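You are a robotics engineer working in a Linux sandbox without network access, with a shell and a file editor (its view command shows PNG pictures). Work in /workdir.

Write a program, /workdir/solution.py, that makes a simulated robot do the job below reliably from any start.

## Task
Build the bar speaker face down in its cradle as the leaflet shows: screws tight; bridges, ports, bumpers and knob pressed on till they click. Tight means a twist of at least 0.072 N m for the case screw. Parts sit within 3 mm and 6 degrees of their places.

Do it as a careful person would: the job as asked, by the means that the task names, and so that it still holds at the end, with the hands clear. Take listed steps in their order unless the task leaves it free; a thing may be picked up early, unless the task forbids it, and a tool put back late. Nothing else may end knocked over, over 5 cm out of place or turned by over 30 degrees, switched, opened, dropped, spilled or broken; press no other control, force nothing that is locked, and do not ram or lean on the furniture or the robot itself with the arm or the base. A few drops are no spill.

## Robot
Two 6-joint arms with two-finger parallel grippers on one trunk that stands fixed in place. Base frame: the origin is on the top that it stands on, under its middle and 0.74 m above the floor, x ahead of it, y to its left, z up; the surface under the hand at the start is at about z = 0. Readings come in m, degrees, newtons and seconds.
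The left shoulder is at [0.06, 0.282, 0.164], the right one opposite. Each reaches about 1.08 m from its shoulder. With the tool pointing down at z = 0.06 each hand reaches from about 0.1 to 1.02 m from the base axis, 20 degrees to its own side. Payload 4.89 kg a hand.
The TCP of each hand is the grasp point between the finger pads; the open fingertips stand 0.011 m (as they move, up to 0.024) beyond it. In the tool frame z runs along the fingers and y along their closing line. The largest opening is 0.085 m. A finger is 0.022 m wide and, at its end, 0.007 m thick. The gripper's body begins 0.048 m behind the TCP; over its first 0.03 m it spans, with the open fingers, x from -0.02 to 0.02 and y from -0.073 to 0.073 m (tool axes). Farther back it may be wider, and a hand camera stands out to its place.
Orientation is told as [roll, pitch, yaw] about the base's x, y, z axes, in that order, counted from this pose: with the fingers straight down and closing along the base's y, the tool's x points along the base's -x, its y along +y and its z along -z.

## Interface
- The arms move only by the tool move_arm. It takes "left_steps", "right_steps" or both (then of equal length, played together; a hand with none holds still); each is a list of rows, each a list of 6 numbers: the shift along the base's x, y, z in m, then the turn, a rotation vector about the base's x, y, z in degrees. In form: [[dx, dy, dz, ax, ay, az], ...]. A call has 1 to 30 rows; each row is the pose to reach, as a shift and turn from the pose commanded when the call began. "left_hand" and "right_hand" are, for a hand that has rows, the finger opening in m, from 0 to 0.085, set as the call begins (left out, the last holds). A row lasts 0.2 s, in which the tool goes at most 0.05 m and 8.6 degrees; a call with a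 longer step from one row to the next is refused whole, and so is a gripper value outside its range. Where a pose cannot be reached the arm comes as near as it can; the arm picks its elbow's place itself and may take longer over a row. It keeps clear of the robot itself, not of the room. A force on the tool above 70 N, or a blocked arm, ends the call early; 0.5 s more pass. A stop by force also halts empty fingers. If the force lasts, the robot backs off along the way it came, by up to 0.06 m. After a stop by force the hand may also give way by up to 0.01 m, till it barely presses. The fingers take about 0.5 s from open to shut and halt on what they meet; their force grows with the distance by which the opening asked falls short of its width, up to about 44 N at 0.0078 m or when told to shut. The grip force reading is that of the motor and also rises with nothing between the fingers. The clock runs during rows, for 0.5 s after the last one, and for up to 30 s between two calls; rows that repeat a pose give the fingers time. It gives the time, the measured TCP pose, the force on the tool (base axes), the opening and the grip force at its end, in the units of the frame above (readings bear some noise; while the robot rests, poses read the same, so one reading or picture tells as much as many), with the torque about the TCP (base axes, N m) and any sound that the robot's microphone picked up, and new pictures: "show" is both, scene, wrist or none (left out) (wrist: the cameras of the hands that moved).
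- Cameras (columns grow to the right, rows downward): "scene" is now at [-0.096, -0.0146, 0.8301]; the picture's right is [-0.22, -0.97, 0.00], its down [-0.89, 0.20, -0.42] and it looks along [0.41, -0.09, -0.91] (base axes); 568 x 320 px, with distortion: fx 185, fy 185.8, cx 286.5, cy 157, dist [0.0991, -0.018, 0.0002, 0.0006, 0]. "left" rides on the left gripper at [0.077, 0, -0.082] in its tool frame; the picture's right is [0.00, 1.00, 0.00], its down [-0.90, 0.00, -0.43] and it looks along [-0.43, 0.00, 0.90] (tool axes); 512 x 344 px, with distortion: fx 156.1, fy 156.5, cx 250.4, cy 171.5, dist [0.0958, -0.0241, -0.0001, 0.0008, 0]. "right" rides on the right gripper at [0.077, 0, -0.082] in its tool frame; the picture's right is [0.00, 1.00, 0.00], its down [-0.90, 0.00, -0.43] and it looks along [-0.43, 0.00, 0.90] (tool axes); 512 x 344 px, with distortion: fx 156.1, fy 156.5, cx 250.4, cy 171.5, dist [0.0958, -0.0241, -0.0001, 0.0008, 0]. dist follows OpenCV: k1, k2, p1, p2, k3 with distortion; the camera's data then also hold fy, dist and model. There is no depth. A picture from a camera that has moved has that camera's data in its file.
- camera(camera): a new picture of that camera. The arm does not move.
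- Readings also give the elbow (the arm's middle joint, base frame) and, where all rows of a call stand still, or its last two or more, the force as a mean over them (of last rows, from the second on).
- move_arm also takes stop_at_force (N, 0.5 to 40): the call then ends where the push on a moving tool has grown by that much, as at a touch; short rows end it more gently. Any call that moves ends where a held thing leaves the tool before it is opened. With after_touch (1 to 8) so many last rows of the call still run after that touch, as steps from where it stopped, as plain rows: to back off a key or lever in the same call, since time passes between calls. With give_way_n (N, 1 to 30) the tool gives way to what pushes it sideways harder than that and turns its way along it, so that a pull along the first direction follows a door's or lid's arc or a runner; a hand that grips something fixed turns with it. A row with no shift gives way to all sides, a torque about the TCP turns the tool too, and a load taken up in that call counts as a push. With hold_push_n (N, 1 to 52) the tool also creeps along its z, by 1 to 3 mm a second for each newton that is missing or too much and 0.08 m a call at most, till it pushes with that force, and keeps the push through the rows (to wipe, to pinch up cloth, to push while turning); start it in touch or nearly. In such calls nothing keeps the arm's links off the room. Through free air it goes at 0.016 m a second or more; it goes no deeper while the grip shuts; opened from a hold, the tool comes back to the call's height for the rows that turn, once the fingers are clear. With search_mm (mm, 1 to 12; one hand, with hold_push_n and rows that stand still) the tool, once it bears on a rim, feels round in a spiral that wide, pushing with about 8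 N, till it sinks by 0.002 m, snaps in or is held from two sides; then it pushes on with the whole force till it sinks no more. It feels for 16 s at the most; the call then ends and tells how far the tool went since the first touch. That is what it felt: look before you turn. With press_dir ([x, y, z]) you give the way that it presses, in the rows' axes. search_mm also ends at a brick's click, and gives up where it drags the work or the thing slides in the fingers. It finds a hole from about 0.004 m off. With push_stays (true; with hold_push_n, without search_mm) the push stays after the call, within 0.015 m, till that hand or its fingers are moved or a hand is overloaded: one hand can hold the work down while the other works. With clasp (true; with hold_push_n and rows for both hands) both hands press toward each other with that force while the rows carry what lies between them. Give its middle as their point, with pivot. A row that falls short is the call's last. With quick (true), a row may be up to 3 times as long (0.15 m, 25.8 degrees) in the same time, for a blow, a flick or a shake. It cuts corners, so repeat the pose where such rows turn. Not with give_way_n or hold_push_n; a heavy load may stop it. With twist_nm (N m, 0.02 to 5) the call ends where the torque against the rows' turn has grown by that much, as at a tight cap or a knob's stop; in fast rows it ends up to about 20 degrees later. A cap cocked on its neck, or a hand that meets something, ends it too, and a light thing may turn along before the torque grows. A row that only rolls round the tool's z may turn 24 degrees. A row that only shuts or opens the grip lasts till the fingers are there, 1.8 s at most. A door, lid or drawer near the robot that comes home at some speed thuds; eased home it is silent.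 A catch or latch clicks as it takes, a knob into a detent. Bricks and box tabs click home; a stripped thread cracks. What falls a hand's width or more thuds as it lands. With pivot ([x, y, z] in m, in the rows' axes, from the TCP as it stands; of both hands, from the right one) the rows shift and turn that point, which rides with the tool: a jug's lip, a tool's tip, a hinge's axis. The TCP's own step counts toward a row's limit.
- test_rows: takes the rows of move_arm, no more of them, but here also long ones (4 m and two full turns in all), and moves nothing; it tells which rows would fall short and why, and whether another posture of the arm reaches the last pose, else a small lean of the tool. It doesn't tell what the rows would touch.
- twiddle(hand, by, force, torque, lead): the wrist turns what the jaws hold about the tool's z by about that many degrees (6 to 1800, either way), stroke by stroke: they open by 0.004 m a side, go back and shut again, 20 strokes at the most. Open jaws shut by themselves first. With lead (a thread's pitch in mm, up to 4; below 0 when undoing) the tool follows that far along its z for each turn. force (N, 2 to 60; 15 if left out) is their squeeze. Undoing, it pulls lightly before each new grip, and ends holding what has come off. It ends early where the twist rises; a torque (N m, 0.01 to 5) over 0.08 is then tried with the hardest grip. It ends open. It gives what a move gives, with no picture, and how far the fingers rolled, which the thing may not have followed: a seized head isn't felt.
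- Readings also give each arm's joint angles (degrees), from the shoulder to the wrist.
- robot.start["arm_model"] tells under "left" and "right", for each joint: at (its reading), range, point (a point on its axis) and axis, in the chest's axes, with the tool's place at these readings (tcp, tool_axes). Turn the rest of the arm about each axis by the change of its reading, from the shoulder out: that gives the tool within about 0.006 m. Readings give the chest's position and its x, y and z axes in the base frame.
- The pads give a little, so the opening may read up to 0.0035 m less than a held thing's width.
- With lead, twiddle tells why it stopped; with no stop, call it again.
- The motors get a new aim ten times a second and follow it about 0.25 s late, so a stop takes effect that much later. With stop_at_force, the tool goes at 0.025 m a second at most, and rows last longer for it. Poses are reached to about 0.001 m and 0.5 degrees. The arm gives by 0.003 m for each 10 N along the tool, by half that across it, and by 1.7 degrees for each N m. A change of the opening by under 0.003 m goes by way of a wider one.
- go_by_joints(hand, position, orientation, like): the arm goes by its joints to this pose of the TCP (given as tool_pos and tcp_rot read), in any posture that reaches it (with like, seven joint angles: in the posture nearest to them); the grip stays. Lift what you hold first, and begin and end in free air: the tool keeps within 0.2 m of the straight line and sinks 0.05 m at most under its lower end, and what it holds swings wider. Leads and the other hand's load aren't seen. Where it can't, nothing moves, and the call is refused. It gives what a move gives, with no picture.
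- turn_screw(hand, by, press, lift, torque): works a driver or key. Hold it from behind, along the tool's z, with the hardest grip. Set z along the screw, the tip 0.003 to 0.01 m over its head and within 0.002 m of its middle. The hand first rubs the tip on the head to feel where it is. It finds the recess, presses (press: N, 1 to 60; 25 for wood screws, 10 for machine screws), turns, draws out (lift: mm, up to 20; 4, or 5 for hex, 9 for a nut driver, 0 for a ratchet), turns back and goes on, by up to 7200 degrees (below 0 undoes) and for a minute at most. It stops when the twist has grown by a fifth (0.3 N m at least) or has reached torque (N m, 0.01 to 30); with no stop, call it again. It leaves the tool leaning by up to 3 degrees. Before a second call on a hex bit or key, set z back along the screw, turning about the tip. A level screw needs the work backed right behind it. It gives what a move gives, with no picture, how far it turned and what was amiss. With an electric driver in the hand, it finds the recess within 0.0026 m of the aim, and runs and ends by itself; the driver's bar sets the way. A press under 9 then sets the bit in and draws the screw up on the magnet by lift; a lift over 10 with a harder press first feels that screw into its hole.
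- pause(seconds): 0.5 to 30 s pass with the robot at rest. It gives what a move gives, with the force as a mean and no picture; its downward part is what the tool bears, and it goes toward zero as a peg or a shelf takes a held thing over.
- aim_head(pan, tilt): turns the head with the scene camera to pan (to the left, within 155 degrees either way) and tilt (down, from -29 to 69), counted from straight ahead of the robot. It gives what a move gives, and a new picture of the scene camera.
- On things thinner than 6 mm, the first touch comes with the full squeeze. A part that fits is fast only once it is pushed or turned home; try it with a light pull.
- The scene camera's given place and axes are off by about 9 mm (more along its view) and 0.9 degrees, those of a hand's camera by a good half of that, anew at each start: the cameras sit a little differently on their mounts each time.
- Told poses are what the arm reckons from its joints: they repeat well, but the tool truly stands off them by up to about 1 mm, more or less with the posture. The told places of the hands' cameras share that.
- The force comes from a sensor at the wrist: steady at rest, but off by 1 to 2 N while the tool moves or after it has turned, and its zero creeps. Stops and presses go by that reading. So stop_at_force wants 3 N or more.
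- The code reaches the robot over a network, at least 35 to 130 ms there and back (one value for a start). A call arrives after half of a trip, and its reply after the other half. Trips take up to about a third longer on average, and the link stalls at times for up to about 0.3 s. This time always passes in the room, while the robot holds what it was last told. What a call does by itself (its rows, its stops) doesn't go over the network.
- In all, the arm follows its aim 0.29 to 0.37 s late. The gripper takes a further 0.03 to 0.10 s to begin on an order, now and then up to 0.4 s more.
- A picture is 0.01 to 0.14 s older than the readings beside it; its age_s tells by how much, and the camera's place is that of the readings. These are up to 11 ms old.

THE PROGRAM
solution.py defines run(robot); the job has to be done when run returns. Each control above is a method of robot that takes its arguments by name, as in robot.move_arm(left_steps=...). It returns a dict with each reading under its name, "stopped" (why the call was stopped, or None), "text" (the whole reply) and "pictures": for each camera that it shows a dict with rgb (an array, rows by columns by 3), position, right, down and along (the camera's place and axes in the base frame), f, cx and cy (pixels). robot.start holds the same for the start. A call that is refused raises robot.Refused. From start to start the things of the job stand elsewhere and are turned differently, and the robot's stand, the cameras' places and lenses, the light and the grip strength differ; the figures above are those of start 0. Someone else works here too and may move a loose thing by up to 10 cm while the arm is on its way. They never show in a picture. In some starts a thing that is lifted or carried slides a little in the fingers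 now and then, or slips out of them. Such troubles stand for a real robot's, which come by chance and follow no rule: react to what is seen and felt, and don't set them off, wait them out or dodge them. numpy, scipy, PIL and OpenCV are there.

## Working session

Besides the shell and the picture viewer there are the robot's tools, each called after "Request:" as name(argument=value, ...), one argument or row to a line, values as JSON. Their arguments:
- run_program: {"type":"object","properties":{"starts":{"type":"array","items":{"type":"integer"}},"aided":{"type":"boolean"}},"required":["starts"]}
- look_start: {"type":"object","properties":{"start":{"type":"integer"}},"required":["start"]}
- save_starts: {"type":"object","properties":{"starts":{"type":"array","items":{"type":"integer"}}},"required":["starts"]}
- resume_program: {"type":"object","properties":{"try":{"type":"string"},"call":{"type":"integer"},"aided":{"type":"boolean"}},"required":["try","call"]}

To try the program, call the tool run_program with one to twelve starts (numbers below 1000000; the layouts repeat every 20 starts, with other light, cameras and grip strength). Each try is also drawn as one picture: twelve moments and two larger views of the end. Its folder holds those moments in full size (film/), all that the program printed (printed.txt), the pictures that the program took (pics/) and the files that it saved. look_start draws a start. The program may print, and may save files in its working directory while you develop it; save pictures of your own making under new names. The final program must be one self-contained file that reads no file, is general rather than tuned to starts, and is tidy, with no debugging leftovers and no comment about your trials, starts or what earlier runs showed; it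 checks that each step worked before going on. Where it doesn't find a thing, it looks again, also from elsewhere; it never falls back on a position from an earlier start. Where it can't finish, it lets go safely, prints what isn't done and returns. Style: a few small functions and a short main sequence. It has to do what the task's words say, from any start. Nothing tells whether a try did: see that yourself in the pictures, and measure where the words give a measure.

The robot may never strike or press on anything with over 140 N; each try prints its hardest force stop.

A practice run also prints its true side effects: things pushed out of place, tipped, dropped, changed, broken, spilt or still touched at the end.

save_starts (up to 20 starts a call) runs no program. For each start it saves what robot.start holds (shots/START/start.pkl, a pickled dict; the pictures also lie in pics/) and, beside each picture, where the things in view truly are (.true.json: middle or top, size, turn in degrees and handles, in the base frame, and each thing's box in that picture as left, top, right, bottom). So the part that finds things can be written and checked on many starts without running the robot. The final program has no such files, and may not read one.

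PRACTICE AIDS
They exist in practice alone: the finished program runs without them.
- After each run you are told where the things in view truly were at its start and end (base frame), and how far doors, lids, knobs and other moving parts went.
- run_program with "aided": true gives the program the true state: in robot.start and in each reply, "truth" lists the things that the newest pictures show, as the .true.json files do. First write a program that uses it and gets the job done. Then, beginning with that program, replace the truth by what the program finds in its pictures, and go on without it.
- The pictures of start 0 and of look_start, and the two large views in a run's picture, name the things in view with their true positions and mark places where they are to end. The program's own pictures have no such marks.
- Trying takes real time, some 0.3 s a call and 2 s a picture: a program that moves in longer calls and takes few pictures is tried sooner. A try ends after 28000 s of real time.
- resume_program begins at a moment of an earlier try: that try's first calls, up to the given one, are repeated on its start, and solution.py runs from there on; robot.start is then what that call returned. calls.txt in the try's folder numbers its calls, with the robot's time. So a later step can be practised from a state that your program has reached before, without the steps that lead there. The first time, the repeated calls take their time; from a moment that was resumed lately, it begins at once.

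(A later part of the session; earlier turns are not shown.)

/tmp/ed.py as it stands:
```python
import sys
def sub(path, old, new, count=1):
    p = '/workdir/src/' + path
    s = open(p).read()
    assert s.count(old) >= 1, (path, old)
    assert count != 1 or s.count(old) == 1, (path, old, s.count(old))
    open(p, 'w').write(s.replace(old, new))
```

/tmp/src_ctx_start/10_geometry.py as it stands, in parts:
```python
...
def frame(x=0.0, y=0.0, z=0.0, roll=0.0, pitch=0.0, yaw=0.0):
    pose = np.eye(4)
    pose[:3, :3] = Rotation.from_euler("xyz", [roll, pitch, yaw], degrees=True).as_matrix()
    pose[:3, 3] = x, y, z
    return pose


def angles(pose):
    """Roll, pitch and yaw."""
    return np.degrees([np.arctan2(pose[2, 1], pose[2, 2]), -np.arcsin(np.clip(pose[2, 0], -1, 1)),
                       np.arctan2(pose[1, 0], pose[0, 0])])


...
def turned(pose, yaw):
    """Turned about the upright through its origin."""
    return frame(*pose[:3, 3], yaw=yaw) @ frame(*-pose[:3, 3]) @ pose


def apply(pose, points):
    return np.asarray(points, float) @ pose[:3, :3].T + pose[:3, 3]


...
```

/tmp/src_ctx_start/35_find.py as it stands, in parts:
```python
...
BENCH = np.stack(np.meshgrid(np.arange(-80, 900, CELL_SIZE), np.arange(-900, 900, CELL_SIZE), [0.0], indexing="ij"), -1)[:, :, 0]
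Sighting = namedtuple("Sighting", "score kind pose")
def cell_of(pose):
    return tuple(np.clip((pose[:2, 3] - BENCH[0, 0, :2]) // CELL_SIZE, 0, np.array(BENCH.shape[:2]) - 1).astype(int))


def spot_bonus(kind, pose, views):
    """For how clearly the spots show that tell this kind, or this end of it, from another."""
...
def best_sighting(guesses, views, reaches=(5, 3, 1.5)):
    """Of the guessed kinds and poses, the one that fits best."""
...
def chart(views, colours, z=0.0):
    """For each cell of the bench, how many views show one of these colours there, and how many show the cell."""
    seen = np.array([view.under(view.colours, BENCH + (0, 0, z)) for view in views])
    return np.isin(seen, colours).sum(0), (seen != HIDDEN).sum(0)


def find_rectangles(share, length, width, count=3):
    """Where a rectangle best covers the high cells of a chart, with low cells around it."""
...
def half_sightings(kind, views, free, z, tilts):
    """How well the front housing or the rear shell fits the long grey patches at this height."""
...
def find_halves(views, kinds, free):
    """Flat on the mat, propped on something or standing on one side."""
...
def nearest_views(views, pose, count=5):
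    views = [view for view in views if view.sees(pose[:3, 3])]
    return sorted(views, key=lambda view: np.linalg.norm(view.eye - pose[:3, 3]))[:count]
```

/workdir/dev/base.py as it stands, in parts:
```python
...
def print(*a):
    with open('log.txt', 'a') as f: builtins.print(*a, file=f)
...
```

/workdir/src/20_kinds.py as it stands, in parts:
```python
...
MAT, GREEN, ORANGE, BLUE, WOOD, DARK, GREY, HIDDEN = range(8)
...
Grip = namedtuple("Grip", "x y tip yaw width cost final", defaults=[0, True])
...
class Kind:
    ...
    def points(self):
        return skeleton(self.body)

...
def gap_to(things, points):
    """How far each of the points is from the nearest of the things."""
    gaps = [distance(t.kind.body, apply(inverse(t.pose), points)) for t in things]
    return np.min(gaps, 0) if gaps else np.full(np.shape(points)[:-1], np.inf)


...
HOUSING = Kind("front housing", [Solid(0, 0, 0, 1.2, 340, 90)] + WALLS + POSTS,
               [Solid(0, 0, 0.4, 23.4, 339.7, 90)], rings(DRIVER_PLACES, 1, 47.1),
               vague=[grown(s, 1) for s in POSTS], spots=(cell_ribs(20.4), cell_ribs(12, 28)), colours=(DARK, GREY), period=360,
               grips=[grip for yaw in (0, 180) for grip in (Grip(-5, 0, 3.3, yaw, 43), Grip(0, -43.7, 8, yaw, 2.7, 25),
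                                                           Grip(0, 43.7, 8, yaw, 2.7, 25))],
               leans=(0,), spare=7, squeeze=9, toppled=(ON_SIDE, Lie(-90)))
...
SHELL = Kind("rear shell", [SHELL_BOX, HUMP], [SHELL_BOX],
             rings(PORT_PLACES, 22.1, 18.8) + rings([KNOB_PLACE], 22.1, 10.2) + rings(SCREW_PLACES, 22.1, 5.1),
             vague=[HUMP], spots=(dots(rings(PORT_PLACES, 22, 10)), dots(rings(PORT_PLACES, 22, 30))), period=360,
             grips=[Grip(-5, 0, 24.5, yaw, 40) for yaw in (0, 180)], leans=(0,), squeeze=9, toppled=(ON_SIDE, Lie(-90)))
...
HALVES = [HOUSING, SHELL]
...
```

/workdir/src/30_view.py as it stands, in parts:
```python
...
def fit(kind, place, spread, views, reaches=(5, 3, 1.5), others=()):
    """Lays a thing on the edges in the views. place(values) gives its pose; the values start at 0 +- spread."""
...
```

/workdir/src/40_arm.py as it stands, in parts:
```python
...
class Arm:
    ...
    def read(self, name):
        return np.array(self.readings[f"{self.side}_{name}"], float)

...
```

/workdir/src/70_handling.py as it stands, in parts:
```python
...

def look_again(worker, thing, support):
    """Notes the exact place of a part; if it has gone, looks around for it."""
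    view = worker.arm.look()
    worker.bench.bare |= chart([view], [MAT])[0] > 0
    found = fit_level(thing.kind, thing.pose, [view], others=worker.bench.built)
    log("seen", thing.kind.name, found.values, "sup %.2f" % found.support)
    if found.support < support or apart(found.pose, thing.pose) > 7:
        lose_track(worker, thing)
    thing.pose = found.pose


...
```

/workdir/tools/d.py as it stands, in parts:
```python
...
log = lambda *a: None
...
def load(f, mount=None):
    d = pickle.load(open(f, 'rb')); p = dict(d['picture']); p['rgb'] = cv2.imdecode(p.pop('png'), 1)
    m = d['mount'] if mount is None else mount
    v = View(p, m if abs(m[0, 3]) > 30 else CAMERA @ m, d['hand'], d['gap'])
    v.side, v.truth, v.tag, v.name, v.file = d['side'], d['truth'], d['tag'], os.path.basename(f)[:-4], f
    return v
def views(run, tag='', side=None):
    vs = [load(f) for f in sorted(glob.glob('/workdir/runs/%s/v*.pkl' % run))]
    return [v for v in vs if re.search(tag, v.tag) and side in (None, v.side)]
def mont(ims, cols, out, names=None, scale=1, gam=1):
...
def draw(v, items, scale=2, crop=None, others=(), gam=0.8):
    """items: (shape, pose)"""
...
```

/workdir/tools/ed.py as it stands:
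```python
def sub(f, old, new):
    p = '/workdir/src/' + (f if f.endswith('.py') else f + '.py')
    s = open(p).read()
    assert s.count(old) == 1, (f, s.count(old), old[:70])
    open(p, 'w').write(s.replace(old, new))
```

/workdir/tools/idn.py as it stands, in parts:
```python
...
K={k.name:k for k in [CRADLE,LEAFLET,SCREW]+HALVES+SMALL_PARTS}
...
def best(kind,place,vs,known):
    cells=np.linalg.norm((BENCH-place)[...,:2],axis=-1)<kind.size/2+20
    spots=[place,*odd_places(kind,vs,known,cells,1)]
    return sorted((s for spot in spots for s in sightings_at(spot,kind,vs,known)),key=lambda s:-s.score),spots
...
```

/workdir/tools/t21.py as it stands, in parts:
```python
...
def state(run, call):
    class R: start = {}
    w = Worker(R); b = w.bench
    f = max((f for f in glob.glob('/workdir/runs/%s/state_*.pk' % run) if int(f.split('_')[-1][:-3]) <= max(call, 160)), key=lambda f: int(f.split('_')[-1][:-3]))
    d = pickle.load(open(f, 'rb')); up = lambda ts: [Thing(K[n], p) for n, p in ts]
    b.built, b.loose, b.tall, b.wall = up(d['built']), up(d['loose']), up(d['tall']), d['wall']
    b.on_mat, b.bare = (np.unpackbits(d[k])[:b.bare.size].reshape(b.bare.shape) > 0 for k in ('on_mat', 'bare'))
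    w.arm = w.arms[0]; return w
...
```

View /workdir/runs/044_start230/film.png

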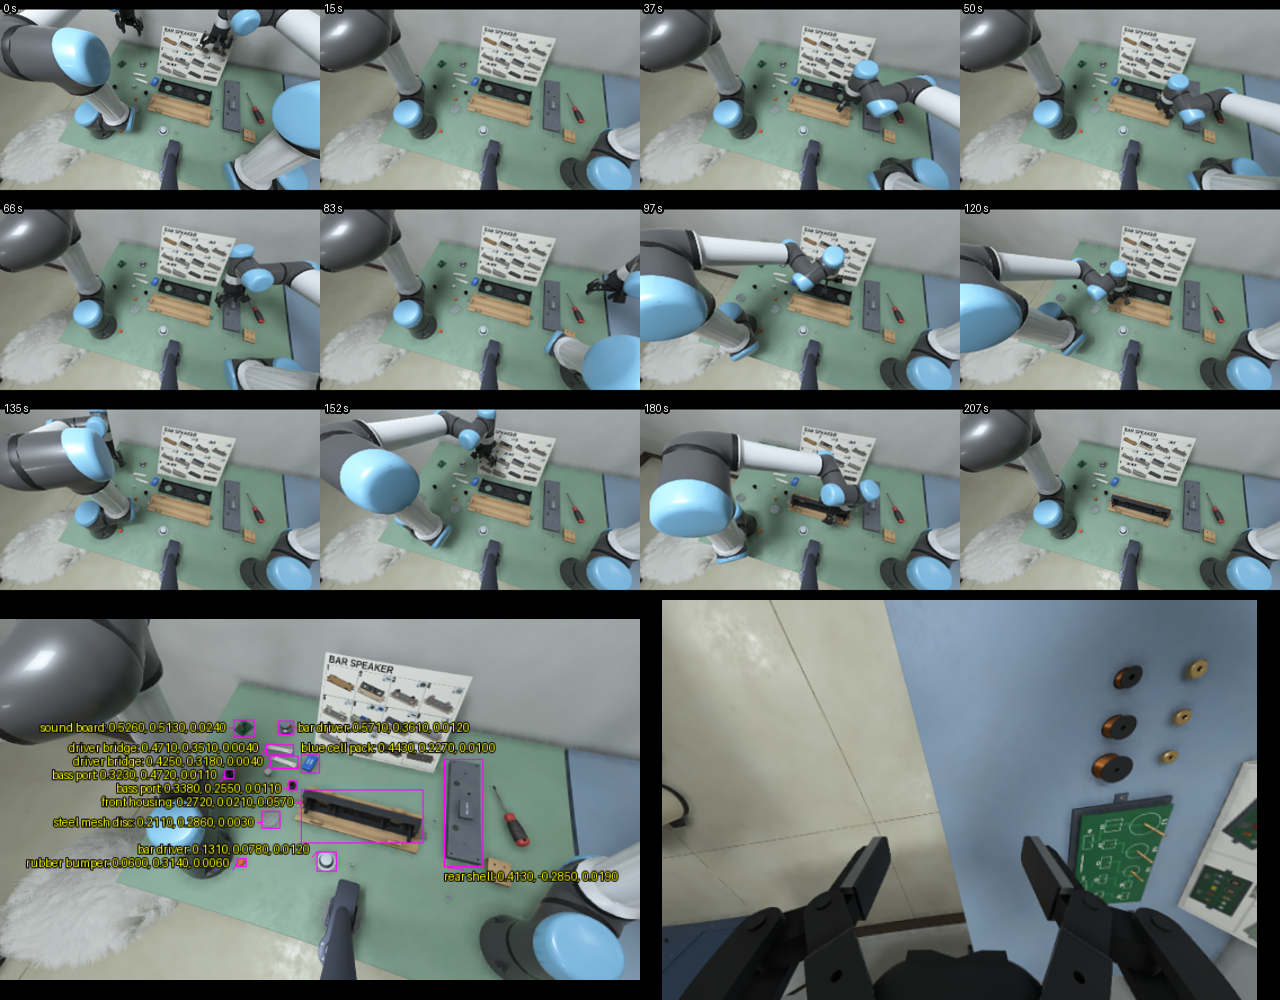

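```bash
cd /workdir/tools && cat d.py idn.py | head -90; ls ../runs/044_start230/v*.pkl | sed 's/.*\///' | tr '\n' ' '; cat ../dev/hook.py
```

```text
"""offline helpers: load the library from src and saved views"""
import sys, glob, pickle, os, re, time
import numpy as np, cv2
np.set_printoptions(precision=2, suppress=True, linewidth=200)
def lib(pattern='[1-9]*'):
    for f in sorted(glob.glob('/workdir/src/%s.py' % pattern)):
        exec(compile(open(f).read(), f, 'exec'), globals())
log = lambda *a: None
lib()
def load(f, mount=None):
    d = pickle.load(open(f, 'rb')); p = dict(d['picture']); p['rgb'] = cv2.imdecode(p.pop('png'), 1)
    m = d['mount'] if mount is None else mount
    v = View(p, m if abs(m[0, 3]) > 30 else CAMERA @ m, d['hand'], d['gap'])
    v.side, v.truth, v.tag, v.name, v.file = d['side'], d['truth'], d['tag'], os.path.basename(f)[:-4], f
    return v
def views(run, tag='', side=None):
    vs = [load(f) for f in sorted(glob.glob('/workdir/runs/%s/v*.pkl' % run))]
    return [v for v in vs if re.search(tag, v.tag) and side in (None, v.side)]
def mont(ims, cols, out, names=None, scale=1, gam=1):
    ims = [np.clip(i, 0, 255).astype(np.uint8) for i in ims]
    ims = [np.dstack([i]*3) if i.ndim == 2 else i for i in ims]
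    if scale != 1: ims = [cv2.resize(i, None, fx=scale, fy=scale, interpolation=cv2.INTER_CUBIC if scale > 1 else cv2.INTER_AREA) for i in ims]
    H = max(i.shape[0] for i in ims); W = max(i.shape[1] for i in ims)
    ims = [np.pad((255*(i/255.)**gam).astype(np.uint8), ((0, H-i.shape[0]), (0, W-i.shape[1]), (0, 0))) for i in ims]
    if names is not None:
        for i, n in zip(ims, names): cv2.putText(i, str(n), (3, 12), 0, 0.4, (255, 255, 0), 1)
    while len(ims) % cols: ims.append(np.zeros_like(ims[0]))
    cv2.imwrite('/workdir/v/' + out + '.png', np.vstack([np.hstack(ims[i:i+cols]) for i in range(0, len(ims), cols)])[..., ::-1])
S8 = [0, 1, 2, 3, 4, 5, 6, 7, 9, 12, 14, 19]
def draw(v, items, scale=2, crop=None, others=(), gam=0.8):
    """items: (shape, pose)"""
    im = cv2.resize((255*(np.clip(v.rgb, 0, 255)/255)**gam).astype(np.uint8), None, fx=scale, fy=scale, interpolation=cv2.INTER_CUBIC)
    for shape, pose in items:
        p, o = seen_edges(shape, pose, v, others)
        for u in (v.project(apply(pose, p)) + 0.5) * scale - 0.5:
            cv2.circle(im, tuple((u*16).round().astype(int)), 12, (255, 0, 0), -1, cv2.LINE_AA, 4)
    if crop is not None:
        c, r = crop; u = ((v.project(np.array(c, float))) * scale).round().astype(int); r = int(r * scale)
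        u = np.clip(u, 0, [im.shape[1], im.shape[0]])
        im = np.pad(im, ((r, r), (r, r), (0, 0)))[u[1]:u[1]+2*r, u[0]:u[0]+2*r]
    return np.ascontiguousarray(im[::-1, ::-1])
S10 = [0, 1, 22, 3, 4, 5, 6, 7, 8, 9]
def cviews(s, tag='', side=None):
    cal = pickle.load(open('/workdir/dev/cal10.pkl', 'rb'))
    return [load(v.file, cal[s, v.side][0]) for v in views('010_start%d' % s, tag, side)]
def oldview(name, run='004_start0'):
    p = pickle.load(open('/workdir/runs/%s/%s.pkl' % (run, name), 'rb'))
    cal = pickle.load(open('/workdir/dev/cal10.pkl', 'rb'))
    v = View(p, cal[0, p['cam']][0], np.eye(4), 85)
    ref = views('010_start0', 'first', p['cam'])[0]
    v.hand = v.told @ inverse(ref.told) @ ref.hand; v.name = name
    return v
def truths(s): return pickle.load(open('/workdir/runs/010_start%d/things.pk' % s, 'rb'))

def mock(run):
    """a Worker with the bench of that run's first survey"""
    class R: start = {}
    w = Worker(R); vs = views(run); n = int(re.search(r'\[(\d+) \d+s\] =====', open('/workdir/runs/%s/log.txt' % run).read()).group(1))
    vs = [v for v in vs if int(v.name[1:]) <= n]
    mounts = {v.side: inverse(v.hand) @ v.pose for v in vs}
    for v in vs: v.pose = v.hand @ mounts[v.side]
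    c = fit_level(CRADLE, find_cradle(vs[:1]), vs[:10], (12, 8, 5, 3, 1.5)).pose
    w.bench.built = [Thing(CRADLE, turned(c, 180 * (c[0, 1] < 0)))]
    vs = [v for v in vs if v.eye[2] > 240]
    w.bench.find_bounds(vs); w.bench.take_in(vs); w.arm = w.arms[1]; w.views = vs
    return w
"""the identify cases"""
from d import *
K={k.name:k for k in [CRADLE,LEAFLET,SCREW]+HALVES+SMALL_PARTS}
def idents(pat,rx=''):
  for d in sorted(glob.glob('/workdir/runs/%s'%pat)):
    for f in sorted(glob.glob(d+'/ident_*.pk'),key=lambda f:int(f.split('_')[-1][:-3])):
        s=pickle.load(open(f,'rb')); name='%s:%s'%(d.split('start')[-1],f.split('_')[-1][:-3])
        if not re.search(rx,name+s['kind']): continue
        vs=[load(d+'/'+n+'.pkl') for n in s['views']]
        tr=[t for v in vs for t in v.truth if 'centre' in t and s['kind'].split()[-1] in t['name'] and 'driver b' not in t['name'].replace(s['kind'],'') and 'screwdr' not in t['name'] and np.linalg.norm(np.array(t['centre'])*1000-s['place'])<32]
        yield name,K[s['kind']],s['place'],vs,[Thing(K[n],p) for n,p in s['known']],tr[0] if tr else None
def best(kind,place,vs,known):
    cells=np.linalg.norm((BENCH-place)[...,:2],axis=-1)<kind.size/2+20
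    spots=[place,*odd_places(kind,vs,known,cells,1)]
    return sorted((s for spot in spots for s in sightings_at(spot,kind,vs,known)),key=lambda s:-s.score),spots
if __name__=='__main__':
    ims=[];lab=[]
    for name,kind,place,vs,known,t in idents(*sys.argv[1:3]):
        ss,spots=best(kind,place,vs,known); s=ss[0]
        for v in (vs*4)[:4]: ims.append(draw(v,[(kind,s.pose)],4,(apply(s.pose,kind.points.mean(0)),22))); lab.append('%s %.2f'%(name,s.score))
    mont(ims,8,'a',lab)
v0010.pkl v0013.pkl v0016.pkl v0019.pkl v0022.pkl v0025.pkl v0028.pkl v0030.pkl v0032.pkl v0034.pkl v0036.pkl v0040.pkl v0043.pkl v0046.pkl v0049.pkl v0052.pkl v0055.pkl v0062.pkl v0065.pkl v0068.pkl v0071.pkl v0074.pkl v0077.pkl v0080.pkl v0082.pkl v0084.pkl v0086.pkl v0088.pkl v0092.pkl v0095.pkl v0098.pkl v0101.pkl v0104.pkl v0107.pkl v0110.pkl v0112.pkl v0125.pkl v0128.pkl v0131.pkl v0134.pkl 

# ======================= development only =======================
import pickle, builtins, time, traceback, sys
_T = dict(n=0, calls=0, t=0.0, truth=[], tag='')
def log(*a):
    with open('log.txt', 'a') as f: builtins.print('[%d %.0fs]' % (_T['calls'], _T['t']), *[round(float(x), 2) if isinstance(x, float) else x for x in a], file=f)
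np.set_printoptions(precision=2, suppress=True, linewidth=200, legacy='1.25')
class Spy:
    def __init__(s, robot):
        s._r = robot; s.start = robot.start; s.Refused = robot.Refused
        s.last = dict(robot.start)
    def __getattr__(s, name):
        f = getattr(s._r, name)
        def call(**kw):
            r = f(**kw)
            _T['calls'] += 1; _T['t'] = r.get('t', _T['t'])
            if name == 'camera' and r.get('truth'): _T['truth'] = r['truth']
            if name == 'camera': _T['pic'] = r['pictures'][kw['camera']]
            side = 'left' if ('left_steps' in kw or kw.get('hand') == 'left' or kw.get('camera') == 'left') else 'right'
            if name == 'pause': side = _T.get('side', side)
            _T['side'] = side
            o = 'left' if side == 'right' else 'right'
            txt = '|'.join(l for l in r['text'].split('\n') if not l.startswith((o + '_', 'chest', 'head', 't:', side + '_elbow', side + '_joint', side + ' joints', o + ' joints')))
            for a, b in [(side + '_', ''), ('tool_pos: ', ''), ('tcp_rot: ', ''), ('wrist_force: ', 'F'), ('moment: ', 'M'), ('finger_gap: ', 'gap'), ('grasp_force: ', 'G'), (', ', ','), ("the force on the tool changed by as much as was asked; the commanded pose now lies on the row's line,as far along as the tool got", 'TOUCH')]: txt = txt.replace(a, b)
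            fr = sys._getframe(1); names = []
            while fr and len(names) < 5: names.append(fr.f_code.co_name); fr = fr.f_back
            names = [n for n in names if n not in ('play', 'follow', 'move', 'wrapped', '_look')][:2]
            with open('calls.log', 'a') as g:
                builtins.print(_T['calls'], '%.1f' % _T['t'], side[0], name.replace('move_arm', ''), '<'.join(names), {k.replace(side + '_', ''): (len(v) if k.endswith('steps') else (round(v, 4) if isinstance(v, float) else v)) for k, v in kw.items() if k != 'camera'} or '', txt, file=g)
            return r
        return call
_look0 = Arm.look
def _look(self):
    v = _look0(self)
    v.name = 'v%04d' % _T['calls']
    d = dict(_T['pic']); d['png'] = cv2.imencode('.png', d.pop('rgb'))[1]
    pickle.dump(dict(picture=d, mount=self.mount, hand=v.hand, gap=v.gap, side=self.side, truth=_T['truth'], tag=_T['tag'] or sys._getframe(1).f_code.co_name), open(v.name + '.pkl', 'wb'))
    return v
Arm.look = _look
_KINDS = {k.name: k for k in [CRADLE, LEAFLET, SCREW] + HALVES + SMALL_PARTS}
_insist = insist
def insist(worker, step, seat, *a):
    b = worker.bench; pk = lambda ts: [(t.kind.name, t.pose) for t in ts if t.sure]
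    pickle.dump(dict(built=pk(b.built), loose=pk(b.loose), tall=pk(b.tall), wall=b.wall, homes={k.name: p for k, p in b.homes.items()}, on_mat=np.packbits(b.on_mat), bare=np.packbits(b.bare), arm=worker.arm.side,
        arms=[(x.mount, x.offset) for x in worker.arms], step=[i for i, s in enumerate(_STEPS) if s is seat][0], fn=step.__name__), open('state_%d.pk' % _T['calls'], 'wb'))
    return _insist(worker, step, seat, *a)
_STEPS = list(STEPS)
def restore(worker, path):
    d = pickle.load(open(path, 'rb')); b = worker.bench; up = lambda ts: [Thing(_KINDS[n], p) for n, p in ts]
    b.built, b.loose, b.tall, b.wall = up(d['built']), up(d['loose']), up(d['tall']), d['wall']
    b.on_mat, b.bare = (np.unpackbits(d[k])[:b.bare.size].reshape(b.bare.shape) > 0 for k in ('on_mat', 'bare'))
    for x, (m, o) in zip(worker.arms, d['arms']): x.mount, x.offset = m, o
    b.homes = {_KINDS[n]: p for n, p in d.get("homes", {}).items()}
    worker.arm = [x for x in worker.arms if x.side == d['arm']][0]
    _T['calls'] = int(path.split('_')[-1][:-3])
    return d
_identify = Bench.identify
def identify(b, kind, place, views):
    pk = lambda ts: [(t.kind.name, t.pose) for t in ts if t.sure]
    pickle.dump(dict(known=pk(b.known), kind=kind.name, place=place, views=[v.name for v in views]), open('ident_%d.pk' % _T['calls'], 'wb'))
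    near = [t for t in _T['truth'] if 'centre' in t and np.linalg.norm(np.array(t['centre']) * 1000 - place) < 30]
    if near: log('TRUE', [(t['name'], (np.array(t['centre']) * 1000).round(), t['tilt']) for t in near])
    return _identify(b, kind, place, views)
Bench.identify = identify
```

```bash
cd /workdir/tools && cat > t30.py <<'E'
from t21 import *
w=state('044_start230',130); b=w.bench
vs=[v for v in views('044_start230') if int(v.name[1:])>120]
print([t for t in vs[0].truth if 'housing' in t['name']])
free = b.on_mat & (gap_to([t for t in b.loose if t.kind is SHELL], BENCH + (0, 0, 1)) > 10)
ims=[]
for z, tilts in [(0, ()), *((z, (0, -25, 25)) for z in (15, 35, 55)), (33, (90, -90)),(45,(90,-90))]:
    t0=time.time()
    ss=sorted(half_sightings(HOUSING,vs,free,z,tilts),key=lambda s:-s.score)
    print(z,tilts,'%.1fs'%(time.time()-t0))
    for s in ss[:3]:
        if s.kind: print('   %.2f'%s.score,apply(s.pose,(0,0,21)),angles(s.pose))
    if ss[0].kind and ss[0].score>0.85: ims+=[draw(v,[(HOUSING,ss[0].pose)],1) for v in vs]
mont(ims,4,'a',scale=0.75)
E
python t30.py; python t21.py 044_start233:993; python idn.py 044_start233 :993 ; cp ../v/a.png ../v/b.png; python t30.py >/dev/null
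```

```text
[{'name': 'front housing', 'centre': [0.272, 0.021, 0.057], 'size': [0.34, 0.09, 0.043], 'yaw': -90.0, 'tilt': 90, 'foot_top_z': [0.012, 0.102]}]
0 () 0.7s
15 (0, -25, 25) 1.7s
   0.15 [274.17 105.19  43.54] [ 31.16  -1.85 -91.18]
   0.14 [287.04 101.83  36.47] [-43.89  -1.4  -99.61]
   0.10 [273.91 105.51  43.33] [-32.25   2.11  88.66]
35 (0, -25, 25) 1.8s
   0.35 [270.89 111.35  43.57] [ 11.63  -0.12 -83.06]
   0.31 [276.   118.86  49.57] [ -2.67   3.09 -85.18]
   0.26 [273.11   3.11  46.06] [-29.53  -0.02  89.85]
55 (0, -25, 25) 1.6s
   0.90 [-30.45 216.05  77.06] [ 27.28  -0.09 -90.07]
   0.90 [-30.45 216.04  77.06] [-27.28   0.08  89.93]
   0.49 [298.52 -63.86  86.52] [-22.07  -0.25  89.88]
33 (90, -90) 10.9s
   0.61 [247.84 -57.59  35.13] [-72.97   0.22  89.88]
   0.60 [247.87 -57.73  35.24] [ 72.97  -0.26 -90.11]
   0.48 [510.23 -58.04  17.82] [-94.33   3.05  85.73]
45 (90, -90) 16.9s
   0.73 [530.34  -5.94  55.11] [-77.42   0.02 -89.65]
   0.73 [530.34  -5.94  55.11] [77.42 -0.02 90.35]
   0.71 [530.53 -46.18  55.17] [-77.47   0.03 -89.63]
233:993 port 0.60 [152.6 468.9  13.7] tilt 73 ([0.147, 0.473, 0.011], 73)
```

View /workdir/v/a.png

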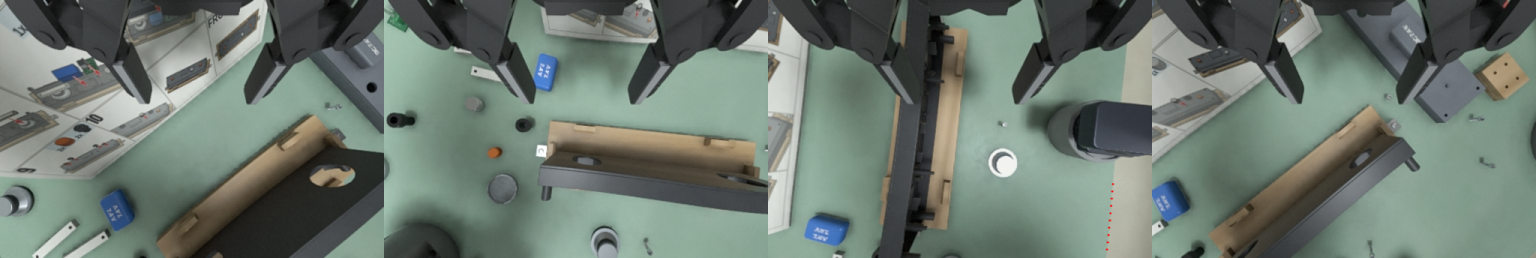

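View /workdir/v/b.png

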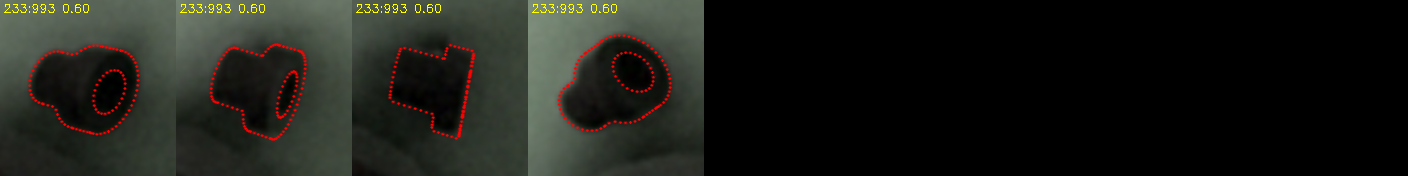

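```bash
cd /workdir/tools && rm -rf /tmp/src_ctx_start && cp -r ../src /tmp/src_ctx_start && cat > p.py <<'E'
from ed import sub
sub('70_handling', '''    tip, height = max(0.6, z - 12), 23 if kind in HALVES else kind.points[:, 2].max()
    if across > 85:
        x = apply(pose, (0, 0, height / 2))[0]
        return [(Grip(x, 0, 2 * z - 0.75 * height, yaw, height), 0, lie.tilt / 2) for yaw in (90, -90)]
''', '''    tip, height = max(0.6, z - 12), 23 if kind in HALVES else kind.points[:, 2].max()
    middle = apply(pose, (0, 0, height / 2))[0]
    if across > 85:
        return [(Grip(middle, 0, 2 * z - 0.75 * height, yaw, height), 0, lie.tilt / 2) for yaw in (90, -90)]
''')
sub('70_handling', '''[Grip(0, 0, tip, yaw, height, 45) for yaw in (90, 270) if abs(lie.tilt - 90) < 10]''', '''[Grip(middle, 0, tip, yaw, height, 45) for yaw in (90, 270) if abs(lie.tilt - 90) < 20]''')
E
cat ed.py; python p.py; python t21.py 044_start233:993
```

```text
def sub(f, old, new):
    p = '/workdir/src/' + (f if f.endswith('.py') else f + '.py')
    s = open(p).read()
    assert s.count(old) == 1, (f, s.count(old), old[:70])
    open(p, 'w').write(s.replace(old, new))
233:993 port 0.60 [152.6 468.9  13.7] tilt 73 ([0.147, 0.473, 0.011], 73)
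    left 94 [-0. 60. 51.] open 36 clear 3.6 1s
    left 166 [-0. 60. 51.] open 27 clear -0.2 1s
```

```bash
cd /workdir/tools && cat > t30.py <<'E'
from t21 import *
w=state('044_start230',130); b=w.bench
vs=[v for v in views('044_start230') if int(v.name[1:])>120]
free = b.on_mat & (gap_to([t for t in b.loose if t.kind is SHELL], BENCH + (0, 0, 1)) > 10)
ims=[]
for z in (14,47,59,80,95):
    grey, seen = chart(vs, [DARK, GREY], z)
    sh=np.where(free, (2 * grey - seen) / np.maximum(seen, 1), -1)
    ims.append((sh[:200,130:330][::-1,::-1]+1)*127)
    print(z,[(p[:2,3],angles(p)[2].round()) for p in find_rectangles(sh,340,45)])
pal=np.array([[0,200,0],[0,100,0],[255,128,0],[0,0,255],[200,150,50],[0,0,0],[150,150,150],[255,0,255]])
ims+=[cv2.resize(np.uint8(pal[v.colours][::-1,::-1]),(200,134)) for v in vs]
mont(ims,5,'a',scale=1.4)
E
python t30.py; grep -h "half " ../runs/04[0-4]*/log.txt | awk '{print $6}' | sort -n | uniq -c | tr '\n' ';'
```

```text
14 [(array([248.,  -8.]), np.float64(-90.0)), (array([720., 312.]), np.float64(-90.0)), (array([572., 256.]), np.float64(2.0))]
47 [(array([268.,   0.]), np.float64(86.0)), (array([500.,  -4.]), np.float64(-90.0)), (array([-44.,   8.]), np.float64(-90.0))]
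59 [(array([272.,   8.]), np.float64(-90.0)), (array([500.,  20.]), np.float64(-90.0)), (array([280., 108.]), np.float64(86.0))]
80 [(array([280.,  28.]), np.float64(-90.0)), (array([280., -72.]), np.float64(-90.0)), (array([280., 128.]), np.float64(-90.0))]
95 [(array([280.,  20.]), np.float64(-86.0)), (array([288., -80.]), np.float64(-86.0)), (array([276., 120.]), np.float64(-86.0))]
      1 0.74;      1 0.87;      3 0.89;      1 0.9;      1 0.93;      2 0.95;      1 0.96;      3 0.97;      2 0.99;      1 1.01;      2 1.02;      1 1.03;      5 1.04;      4 1.05;      3 1.06;      2 1.07;      3 1.08;      7 1.09;      4 1.1;      4 1.12;      3 1.13;      6 1.14;      5 1.15;      6 1.16;      3 1.17;      3 1.18;      4 1.19;      2 1.21;      1 1.22;      1 1.23;      1 1.24;      3 1.25;      1 1.26;      1 1.27;      3 1.28;
```

View /workdir/v/a.png

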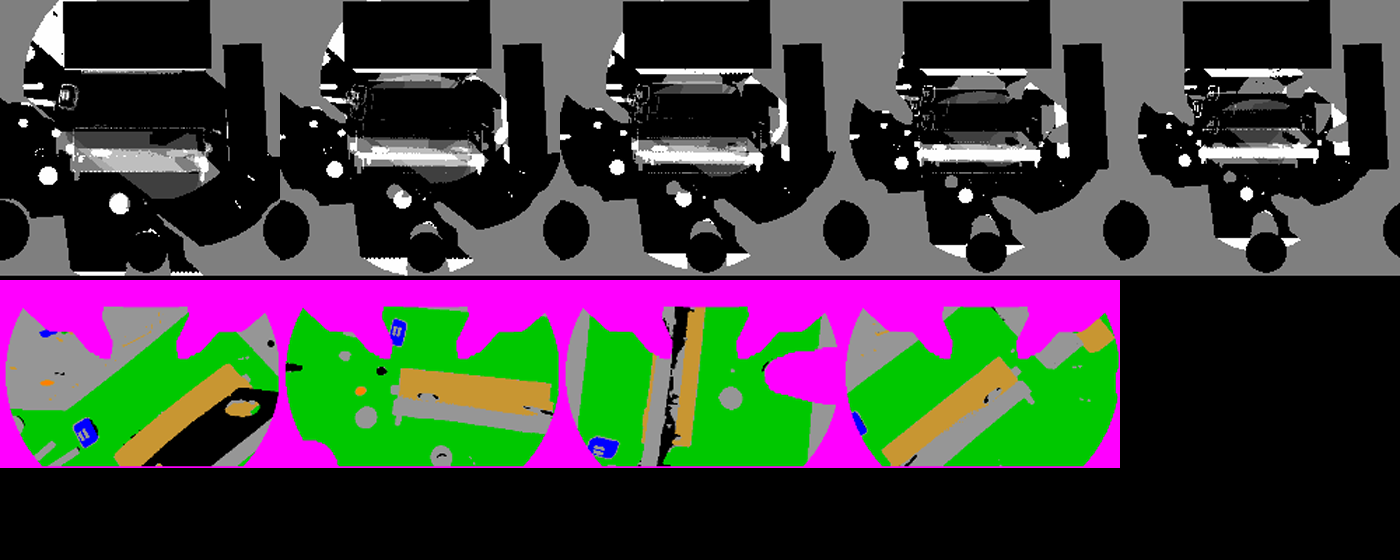

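```bash
cd /workdir/tools && cat > t30.py <<'E'
from t21 import *
vs=[v for v in views('044_start230') if int(v.name[1:])>120]
ims=[]
for yaw,roll in ((-90,90),(90,-90)):
  for dx,dy,dz in ((0,0,0),(-9,-13,0),(-9,0,0),(-4,8,-12)):
    start=frame(272+dx,21+dy,57+dz,roll,0,yaw)@frame(z=-21.5)
    found=fit(HOUSING, lambda v: start @ frame(*v), [12, 12, 12, 12, 6, 6], vs, (16, 12, 9, 6, 3, 1.5))
    print(yaw,dx,dy,dz,found.values,found.support,spot_bonus(HOUSING,found.pose,vs))
    if not dx and yaw<0: ims+=[draw(v,[(HOUSING,found.pose)],1) for v in vs]
mont(ims,2,'a')
E
python t30.py
```

```text
-90 0 0 0 [ 0.3  -0.18 -0.12  0.02 -0.21 -0.19] 0.82337534 -0.2947
-90 -9 -13 0 [-12.7   -0.19  -9.12   0.02  -0.21  -0.19] 0.82348865 -0.2955081
-90 -9 0 0 [ 0.3  -0.18 -9.12  0.02 -0.21 -0.19] 0.8234782 -0.2947
-90 -4 8 -12 [ 8.3  11.81 -4.12  0.02 -0.21 -0.19] 0.82349056 -0.29538184
90 0 0 0 [-0.3   0.19 -0.12 -0.02  0.21 -0.19] 0.8234559 -0.22185281
90 -9 -13 0 [12.7   0.19 -9.12 -0.02  0.21 -0.19] 0.8235034 -0.22231248
90 -9 0 0 [-0.3   0.19 -9.12 -0.02  0.21 -0.19] 0.8234854 -0.22165908
90 -4 8 -12 [ -8.3  -11.81  -4.12  -0.02   0.21  -0.19] 0.82350785 -0.22208048
```

View /workdir/v/a.png

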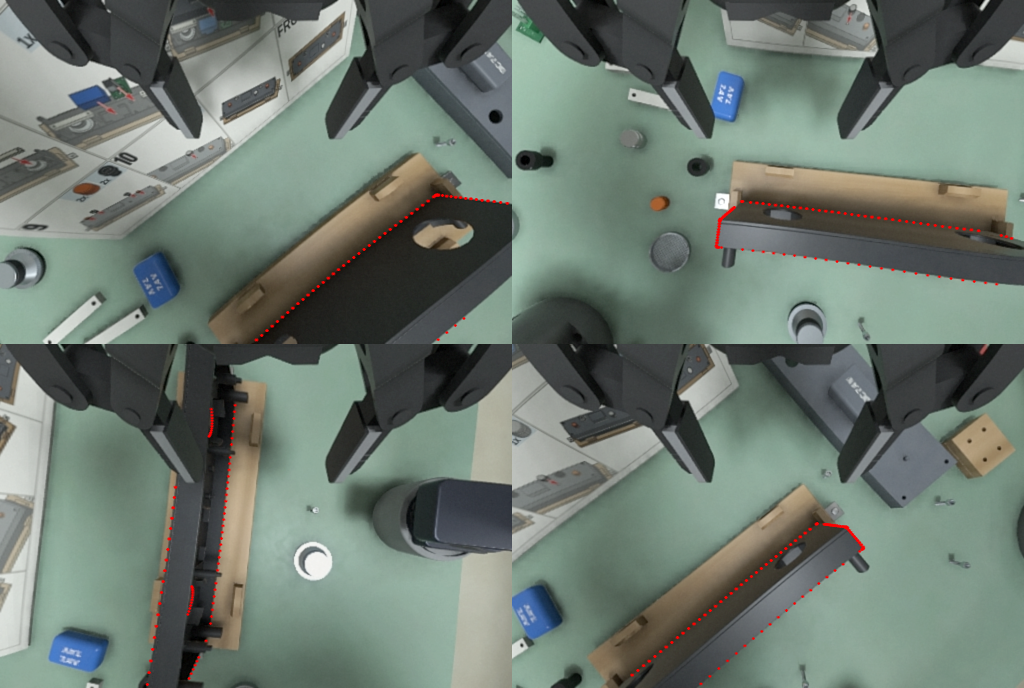

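```bash
cd /workdir/tools && cat > p.py <<'E'
from ed import sub
sub('35_find', '''    for place in find_rectangles(np.where(free, (2 * grey - seen) / np.maximum(seen, 1), -1), 340, 45 if 90 in tilts else 90):
        near, ends = nearest_views(views, place), [place, turned(place, 180)]
        if not tilts:
            yield best_sighting([(kind, pose) for pose in ends], near, (9, 6, 3, 1.5))
        for pose, roll, shift in itertools.product(ends, tilts, range(-70, 71, 35) if 90 in tilts else [0]):
            start = pose @ frame(shift, 0, z + 12, roll) @ frame(z=-12)
            found = fit(kind, lambda v: start @ frame(*v), [12, 12, 12, 12, 6, 6], near, (16, 12, 9, 6, 3, 1.5))
            yield Sighting(found.support + spot_bonus(kind, found.pose, near) - 0.1, kind, found.pose)
''', '''    share, on_side = np.where(free, (2 * grey - seen) / np.maximum(seen, 1), -1), 90 in tilts
    for place in find_rectangles(share, 340, 45 if on_side else 90):
        near, ends = nearest_views(views, place), [place, turned(place, 180)]
        if not tilts:
            yield best_sighting([(kind, pose) for pose in ends], near, (9, 6, 3, 1.5))
        elif share[cell_of(place)] > 0:
            for pose, roll, shift in itertools.product(ends, tilts, range(-70, 71, 35) if on_side else [0]):
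                start = pose @ frame(shift, 0, z + 12, roll) @ frame(z=-12)
                found = fit(kind, lambda v: start @ frame(*v), [12, 12, 12, 12, 6, 6], near, (16, 12, 9, 6, 3, 1.5))
                bonus = spot_bonus(kind, found.pose, near) - 0.1
                yield Sighting(found.support + (max(0.05, bonus) if on_side else bonus), kind, found.pose)
''')
sub('35_find', '(33, (90, -90))', '(40, (90, -90))')
E
python p.py; cat > t30.py <<'E'
from t21 import *
import d
for f in sorted(glob.glob('/workdir/runs/0[34]*/log.txt')):
    run=f.split('/')[-2]; txt=open(f).read()
    first=re.search(r'\[(\d+) \d+s\] =====',txt)
    if not first: continue
    for m in re.finditer(r'\[(\d+) \d+s\] half (front housing|rear shell) (.*)',txt):
        n=int(m.group(1))
        if n<=int(first.group(1)): continue
        fs=[g for g in sorted(glob.glob('/workdir/runs/%s/v*.pkl'%run)) if int(g[-8:-4])<=n][::-1]
        vs=[]
        for g in fs:
            v=load(g)
            if v.tag=='look_again' or (vs and int(vs[-1].name[1:])-int(v.name[1:])>8) or len(vs)>=5: break
            vs.append(v)
        if len(vs)<2 or not glob.glob('/workdir/runs/%s/state_*.pk'%run): continue
        try: w=state(run,n)
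        except Exception as e: continue
        b=w.bench; kind=K[m.group(2)]
        free = b.on_mat & (gap_to([t for t in b.loose if t.kind is SHELL and kind is not SHELL], BENCH + (0, 0, 1)) > 10)
        out=[]; d.log=lambda *a: out.append(a[2:])
        list(d.find_halves(vs,[kind],free))
        tr=[(t['centre'],t['tilt']) for v in vs for t in v.truth if t['name']==kind.name][:1]
        print(run,n,len(vs),m.group(2)[:5],re.sub(' +',' ',m.group(3))[:40],'->','%.2f'%out[0][0],*[x.round() for x in out[0][1:]],tr)
E
timeout 560 python t30.py
```

```text
030_start135 448 4 rear  1.28 [ 408.48 -337.27 0. ] [ 0. -0. 0.56 -> 1.28 [ 408. -337.    0.] [ 0. -0.  1.] [([0.408, -0.337, 0.019], 0)]
030_start136 395 4 rear  1.12 [ 391.09 -317.12 0. ] [ 0. -0. -14. -> 1.12 [ 391. -317.    0.] [  0.  -0. -15.] [([0.391, -0.317, 0.019], 0)]
030_start137 152 4 front 0.98 [298.49 19.82 18.1 ] [ 8.97 -0.03 - -> 0.98 [298.  20.  18.] [  9.  -0. -88.] [([0.296, 0.02, 0.04], 8)]
034_start140 994 5 rear  1.16 [ 385.21 -276.3 29.22] [ 16.64 5.91 -> 1.13 [ 385. -276.   29.] [ 17.   6. -25.] [([0.385, -0.282, 0.048], 18)]
034_start150 132 5 front 0.95 [372.73 17.33 14.61] [-19.92 0.03 - -> 0.95 [373.  17.  15.] [-20.   0. -90.] [([0.381, 0.017, 0.036], 20)]
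034_start158 131 5 front 1.07 [402.12 -88.94 0. ] [ 0. -0. -90.35 -> 1.07 [402. -89.   0.] [  0.  -0. -90.] [([0.403, -0.089, 0.022], 0)]
034_start159 2132 4 rear  1.14 [305.44 15.07 49.01] [ -8.05 3.95 - -> 1.14 [305.  15.  49.] [ -8.   4. -85.] [([0.308, 0.014, 0.068], 9)]
038_start172 460 5 rear  1.2 [ 403.32 -174.59 0. ] [ 0. -0. 2.86] -> 1.15 [ 403. -175.    0.] [ 0. -0.  3.] [([0.403, -0.175, 0.019], 0)]
040_start183 132 5 front 0.89 [444.47 -20.83 0. ] [ 0. -0. 99.05] -> 0.88 [445. -21.   0.] [ 0. -0. 99.] [([0.444, -0.021, 0.022], 0)]
040_start183 971 4 rear  1.19 [314.33 20.22 46.82] [ 6.54 2.04 -9 -> 1.19 [314.  20.  47.] [   7.    2. -100.] [([0.312, 0.02, 0.066], 7)]
041_start200 134 4 front 0.89 [270.5 -79.41 18.71] [ -8.11 -0.35  -> 0.89 [270. -79.  19.] [ -8.  -0. -92.] [([0.274, -0.079, 0.041], 8)]
041_start201 365 4 rear  1.15 [ 434.09 -392.66 0. ] [ 0. -0. 1.03 -> 1.15 [ 434. -393.    0.] [ 0. -0.  1.] [([0.433, -0.393, 0.019], 0)]
041_start213 132 5 front 0.96 [439.83 -30.06 0. ] [ 0. -0. -90.11 -> 0.78 [440. -30.  -1.] [ -1.   0. -90.] [([0.44, -0.03, 0.022], 0)]
041_start213 173 4 front 0.87 [294.77 -30.31 17.27] [ 5.65 -1.09  -> 0.87 [295. -30.  17.] [  6.  -1. -88.] [([0.292, -0.03, 0.04], 5)]
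042_start211 391 4 rear  1.19 [ 377.61 -259.93 0. ] [ 0. -0. 0.55 -> 1.19 [ 378. -260.    0.] [ 0. -0.  1.] [([0.378, -0.26, 0.019], 0)]
042_start214 131 4 front 0.89 [425.59 149.67 -0.9 ] [ -0.93 0.21  -> 0.96 [ 358. -116.   64.] [81. -1.  1.] [([0.425, 0.15, 0.022], 0)]
043_start223 1216 4 rear  1.14 [350.38 -21.95 24.27] [-33.2 0.05 - -> 1.14 [350. -22.  24.] [-33.   0. -93.] [([0.361, -0.023, 0.041], 33)]
043_start228 464 4 rear  1.18 [290.79 120.34 36.32] [ 0.05 0. -89 -> 1.18 [291. 120.  36.] [  0.   0. -90.] [([0.291, 0.121, 0.055], 0)]
044_start229 133 4 front 1.16 [431.24 105.85 0. ] [ 0. -0. -101.1 -> 1.16 [431. 106.   0.] [   0.   -0. -101.] [([0.431, 0.106, 0.022], 0)]
044_start230 134 4 front 0.9 [-20.83 216.01 58.4 ] [ 27.28 -0.09  -> 0.81 [270.  21.  57.] [90. -0. 90.] [([0.272, 0.021, 0.057], 90)]
044_start232 134 4 front 0.97 [322.24 119.39 20.21] [ 11.2 0.25 - -> 0.97 [322. 119.  20.] [ 11.   0. -91.] [([0.318, 0.12, 0.042], 10)]
044_start232 796 4 rear  1.09 [357.34 -45.19 31.81] [ 3.66 10.2 - -> 1.09 [357. -45.  32.] [  4.  10. -36.] [([0.359, -0.048, 0.051], 11)]
044_start233 134 4 front 1.03 [440.01 -28.95 0. ] [ 0. -0. -90.93 -> 1.03 [440. -29.   0.] [  0.  -0. -91.] [([0.439, -0.029, 0.022], 0)]
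044_start233 748 4 rear  1.15 [ 357.84 -145.89 33.78] [-17.66 7.2 -> 1.15 [ 358. -146.   34.] [-18.   7. -61.] [([0.363, -0.145, 0.053], 19)]
044_start236 134 4 front 0.93 [320.47 18.77 19.68] [ 11.19 0.02 - -> 0.93 [320.  19.  20.] [ 11.   0. -91.] [([0.316, 0.019, 0.042], 10)]
044_start236 638 4 rear  1.14 [ 351.11 -117.78 33.86] [-19.87 6.5 -> 1.14 [ 351. -118.   34.] [-20.   7. -69.] [([0.358, -0.117, 0.052], 21)]
044_start237 133 4 front 1.04 [443.38 29.49 0. ] [ 0. -0. -92.75] -> 1.04 [443.  29.   0.] [  0.  -0. -93.] [([0.443, 0.029, 0.022], 0)]
044_start237 744 4 rear  1.14 [ 375.27 -196.87 28.48] [ 28.66 2.4 -> 1.14 [ 375. -197.   28.] [ 29.   2. -25.] [([0.372, -0.206, 0.046], 29)]
```

```bash
cd /workdir/tools && cat > p.py <<'E'
from ed import sub
sub('35_find', '''    share, on_side = np.where(free, (2 * grey - seen) / np.maximum(seen, 1), -1), 90 in tilts
    for place in find_rectangles(share, 340, 45 if on_side else 90):''', '''    votes, on_side = 2 * grey - seen, 90 in tilts
    for place in find_rectangles(np.where(free, votes / np.maximum(seen, 1), -1), 340, 45 if on_side else 90):''')
sub('35_find', '''elif share[cell_of(place)] > 0:''', '''elif votes[cell_of(place)] > on_side:''')
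sub('35_find', '''            if best.score < 0.95:''', '''            if best.score < (0.8 if 90 in tilts else 0.95):''')
E
python p.py; sed -i "s#runs/0\[34\]\*/log#runs/04[124]*[034]/log#" t30.py; timeout 560 python t30.py; cat > t31.py <<'E'
from t21 import *
run='042_start214'
w=state(run,131); b=w.bench
vs=[v for v in views(run) if 118<int(v.name[1:])<=131]
print([v.name for v in vs])
free = b.on_mat & (gap_to([t for t in b.loose if t.kind is SHELL], BENCH + (0, 0, 1)) > 10)
ss=sorted(half_sightings(HOUSING,vs,free,40,(90,-90)),key=lambda s:-s.score)
for s in ss[:3]: print('   %.2f'%s.score,apply(s.pose,(0,0,21)),angles(s.pose))
E
python t31.py
```

```text
041_start200 134 4 front 0.89 [270.5 -79.41 18.71] [ -8.11 -0.35  -> 0.89 [270. -79.  19.] [ -8.  -0. -92.] [([0.274, -0.079, 0.041], 8)]
['v0122', 'v0125', 'v0128', 'v0131']
   0.59 [493.37 152.79  65.86] [93.36 -0.28 94.24]
   0.59 [493.37 152.81  65.89] [-93.38   0.27 -85.75]
   0.55 [494.76 127.15  65.94] [92.76 -0.41 94.34]Traceback (most recent call last):
  File "/workdir/tools/t30.py", line 22, in <module>
    list(d.find_halves(vs,[kind],free))
    ~~~~^^^^^^^^^^^^^^^^^^^^^^^^^^^^^^^
  File "/workdir/src/35_find.py", line 169, in find_halves
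    best = max(best, *half_sightings(kind, views, free, z, tilts), key=lambda s: s.score)
  File "/workdir/src/35_find.py", line 169, in <lambda>
    best = max(best, *half_sightings(kind, views, free, z, tilts), key=lambda s: s.score)
                                                                                 ^^^^^^^
AttributeError: 'numpy.float32' object has no attribute 'score'. Did you mean: 'sort'?
```

```bash
cd /workdir/tools && cat > p.py <<'E'
from ed import sub
sub('35_find', '''max(best, *half_sightings(kind, views, free, z, tilts), key''', '''max([best, *half_sightings(kind, views, free, z, tilts)], key''')
E
python p.py; timeout 560 python t30.py; cat ../dev/e12.py
```

```text
041_start200 134 4 front 0.89 [270.5 -79.41 18.71] [ -8.11 -0.35  -> 0.89 [270. -79.  19.] [ -8.  -0. -92.] [([0.274, -0.079, 0.041], 8)]
041_start213 132 5 front 0.96 [439.83 -30.06 0. ] [ 0. -0. -90.11 -> 0.78 [440. -30.  -1.] [ -1.   0. -90.] [([0.44, -0.03, 0.022], 0)]
041_start213 173 4 front 0.87 [294.77 -30.31 17.27] [ 5.65 -1.09  -> 0.87 [295. -30.  17.] [  6.  -1. -88.] [([0.292, -0.03, 0.04], 5)]
042_start214 131 4 front 0.89 [425.59 149.67 -0.9 ] [ -0.93 0.21  -> 0.89 [426. 150.  -1.] [ -1.   0. -86.] [([0.425, 0.15, 0.022], 0)]
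044_start230 134 4 front 0.9 [-20.83 216.01 58.4 ] [ 27.28 -0.09  -> 0.81 [270.  21.  57.] [90. -0. 90.] [([0.272, 0.021, 0.057], 90)]
044_start233 134 4 front 1.03 [440.01 -28.95 0. ] [ 0. -0. -90.93 -> 1.03 [440. -29.   0.] [  0.  -0. -91.] [([0.439, -0.029, 0.022], 0)]
044_start233 748 4 rear  1.15 [ 357.84 -145.89 33.78] [-17.66 7.2 -> 1.15 [ 358. -146.   34.] [-18.   7. -61.] [([0.363, -0.145, 0.053], 19)]
_run = run
def run(robot):
    try: _run(Spy(robot))
    except Exception: log('CRASH', traceback.format_exc()); print('CRASH')
```

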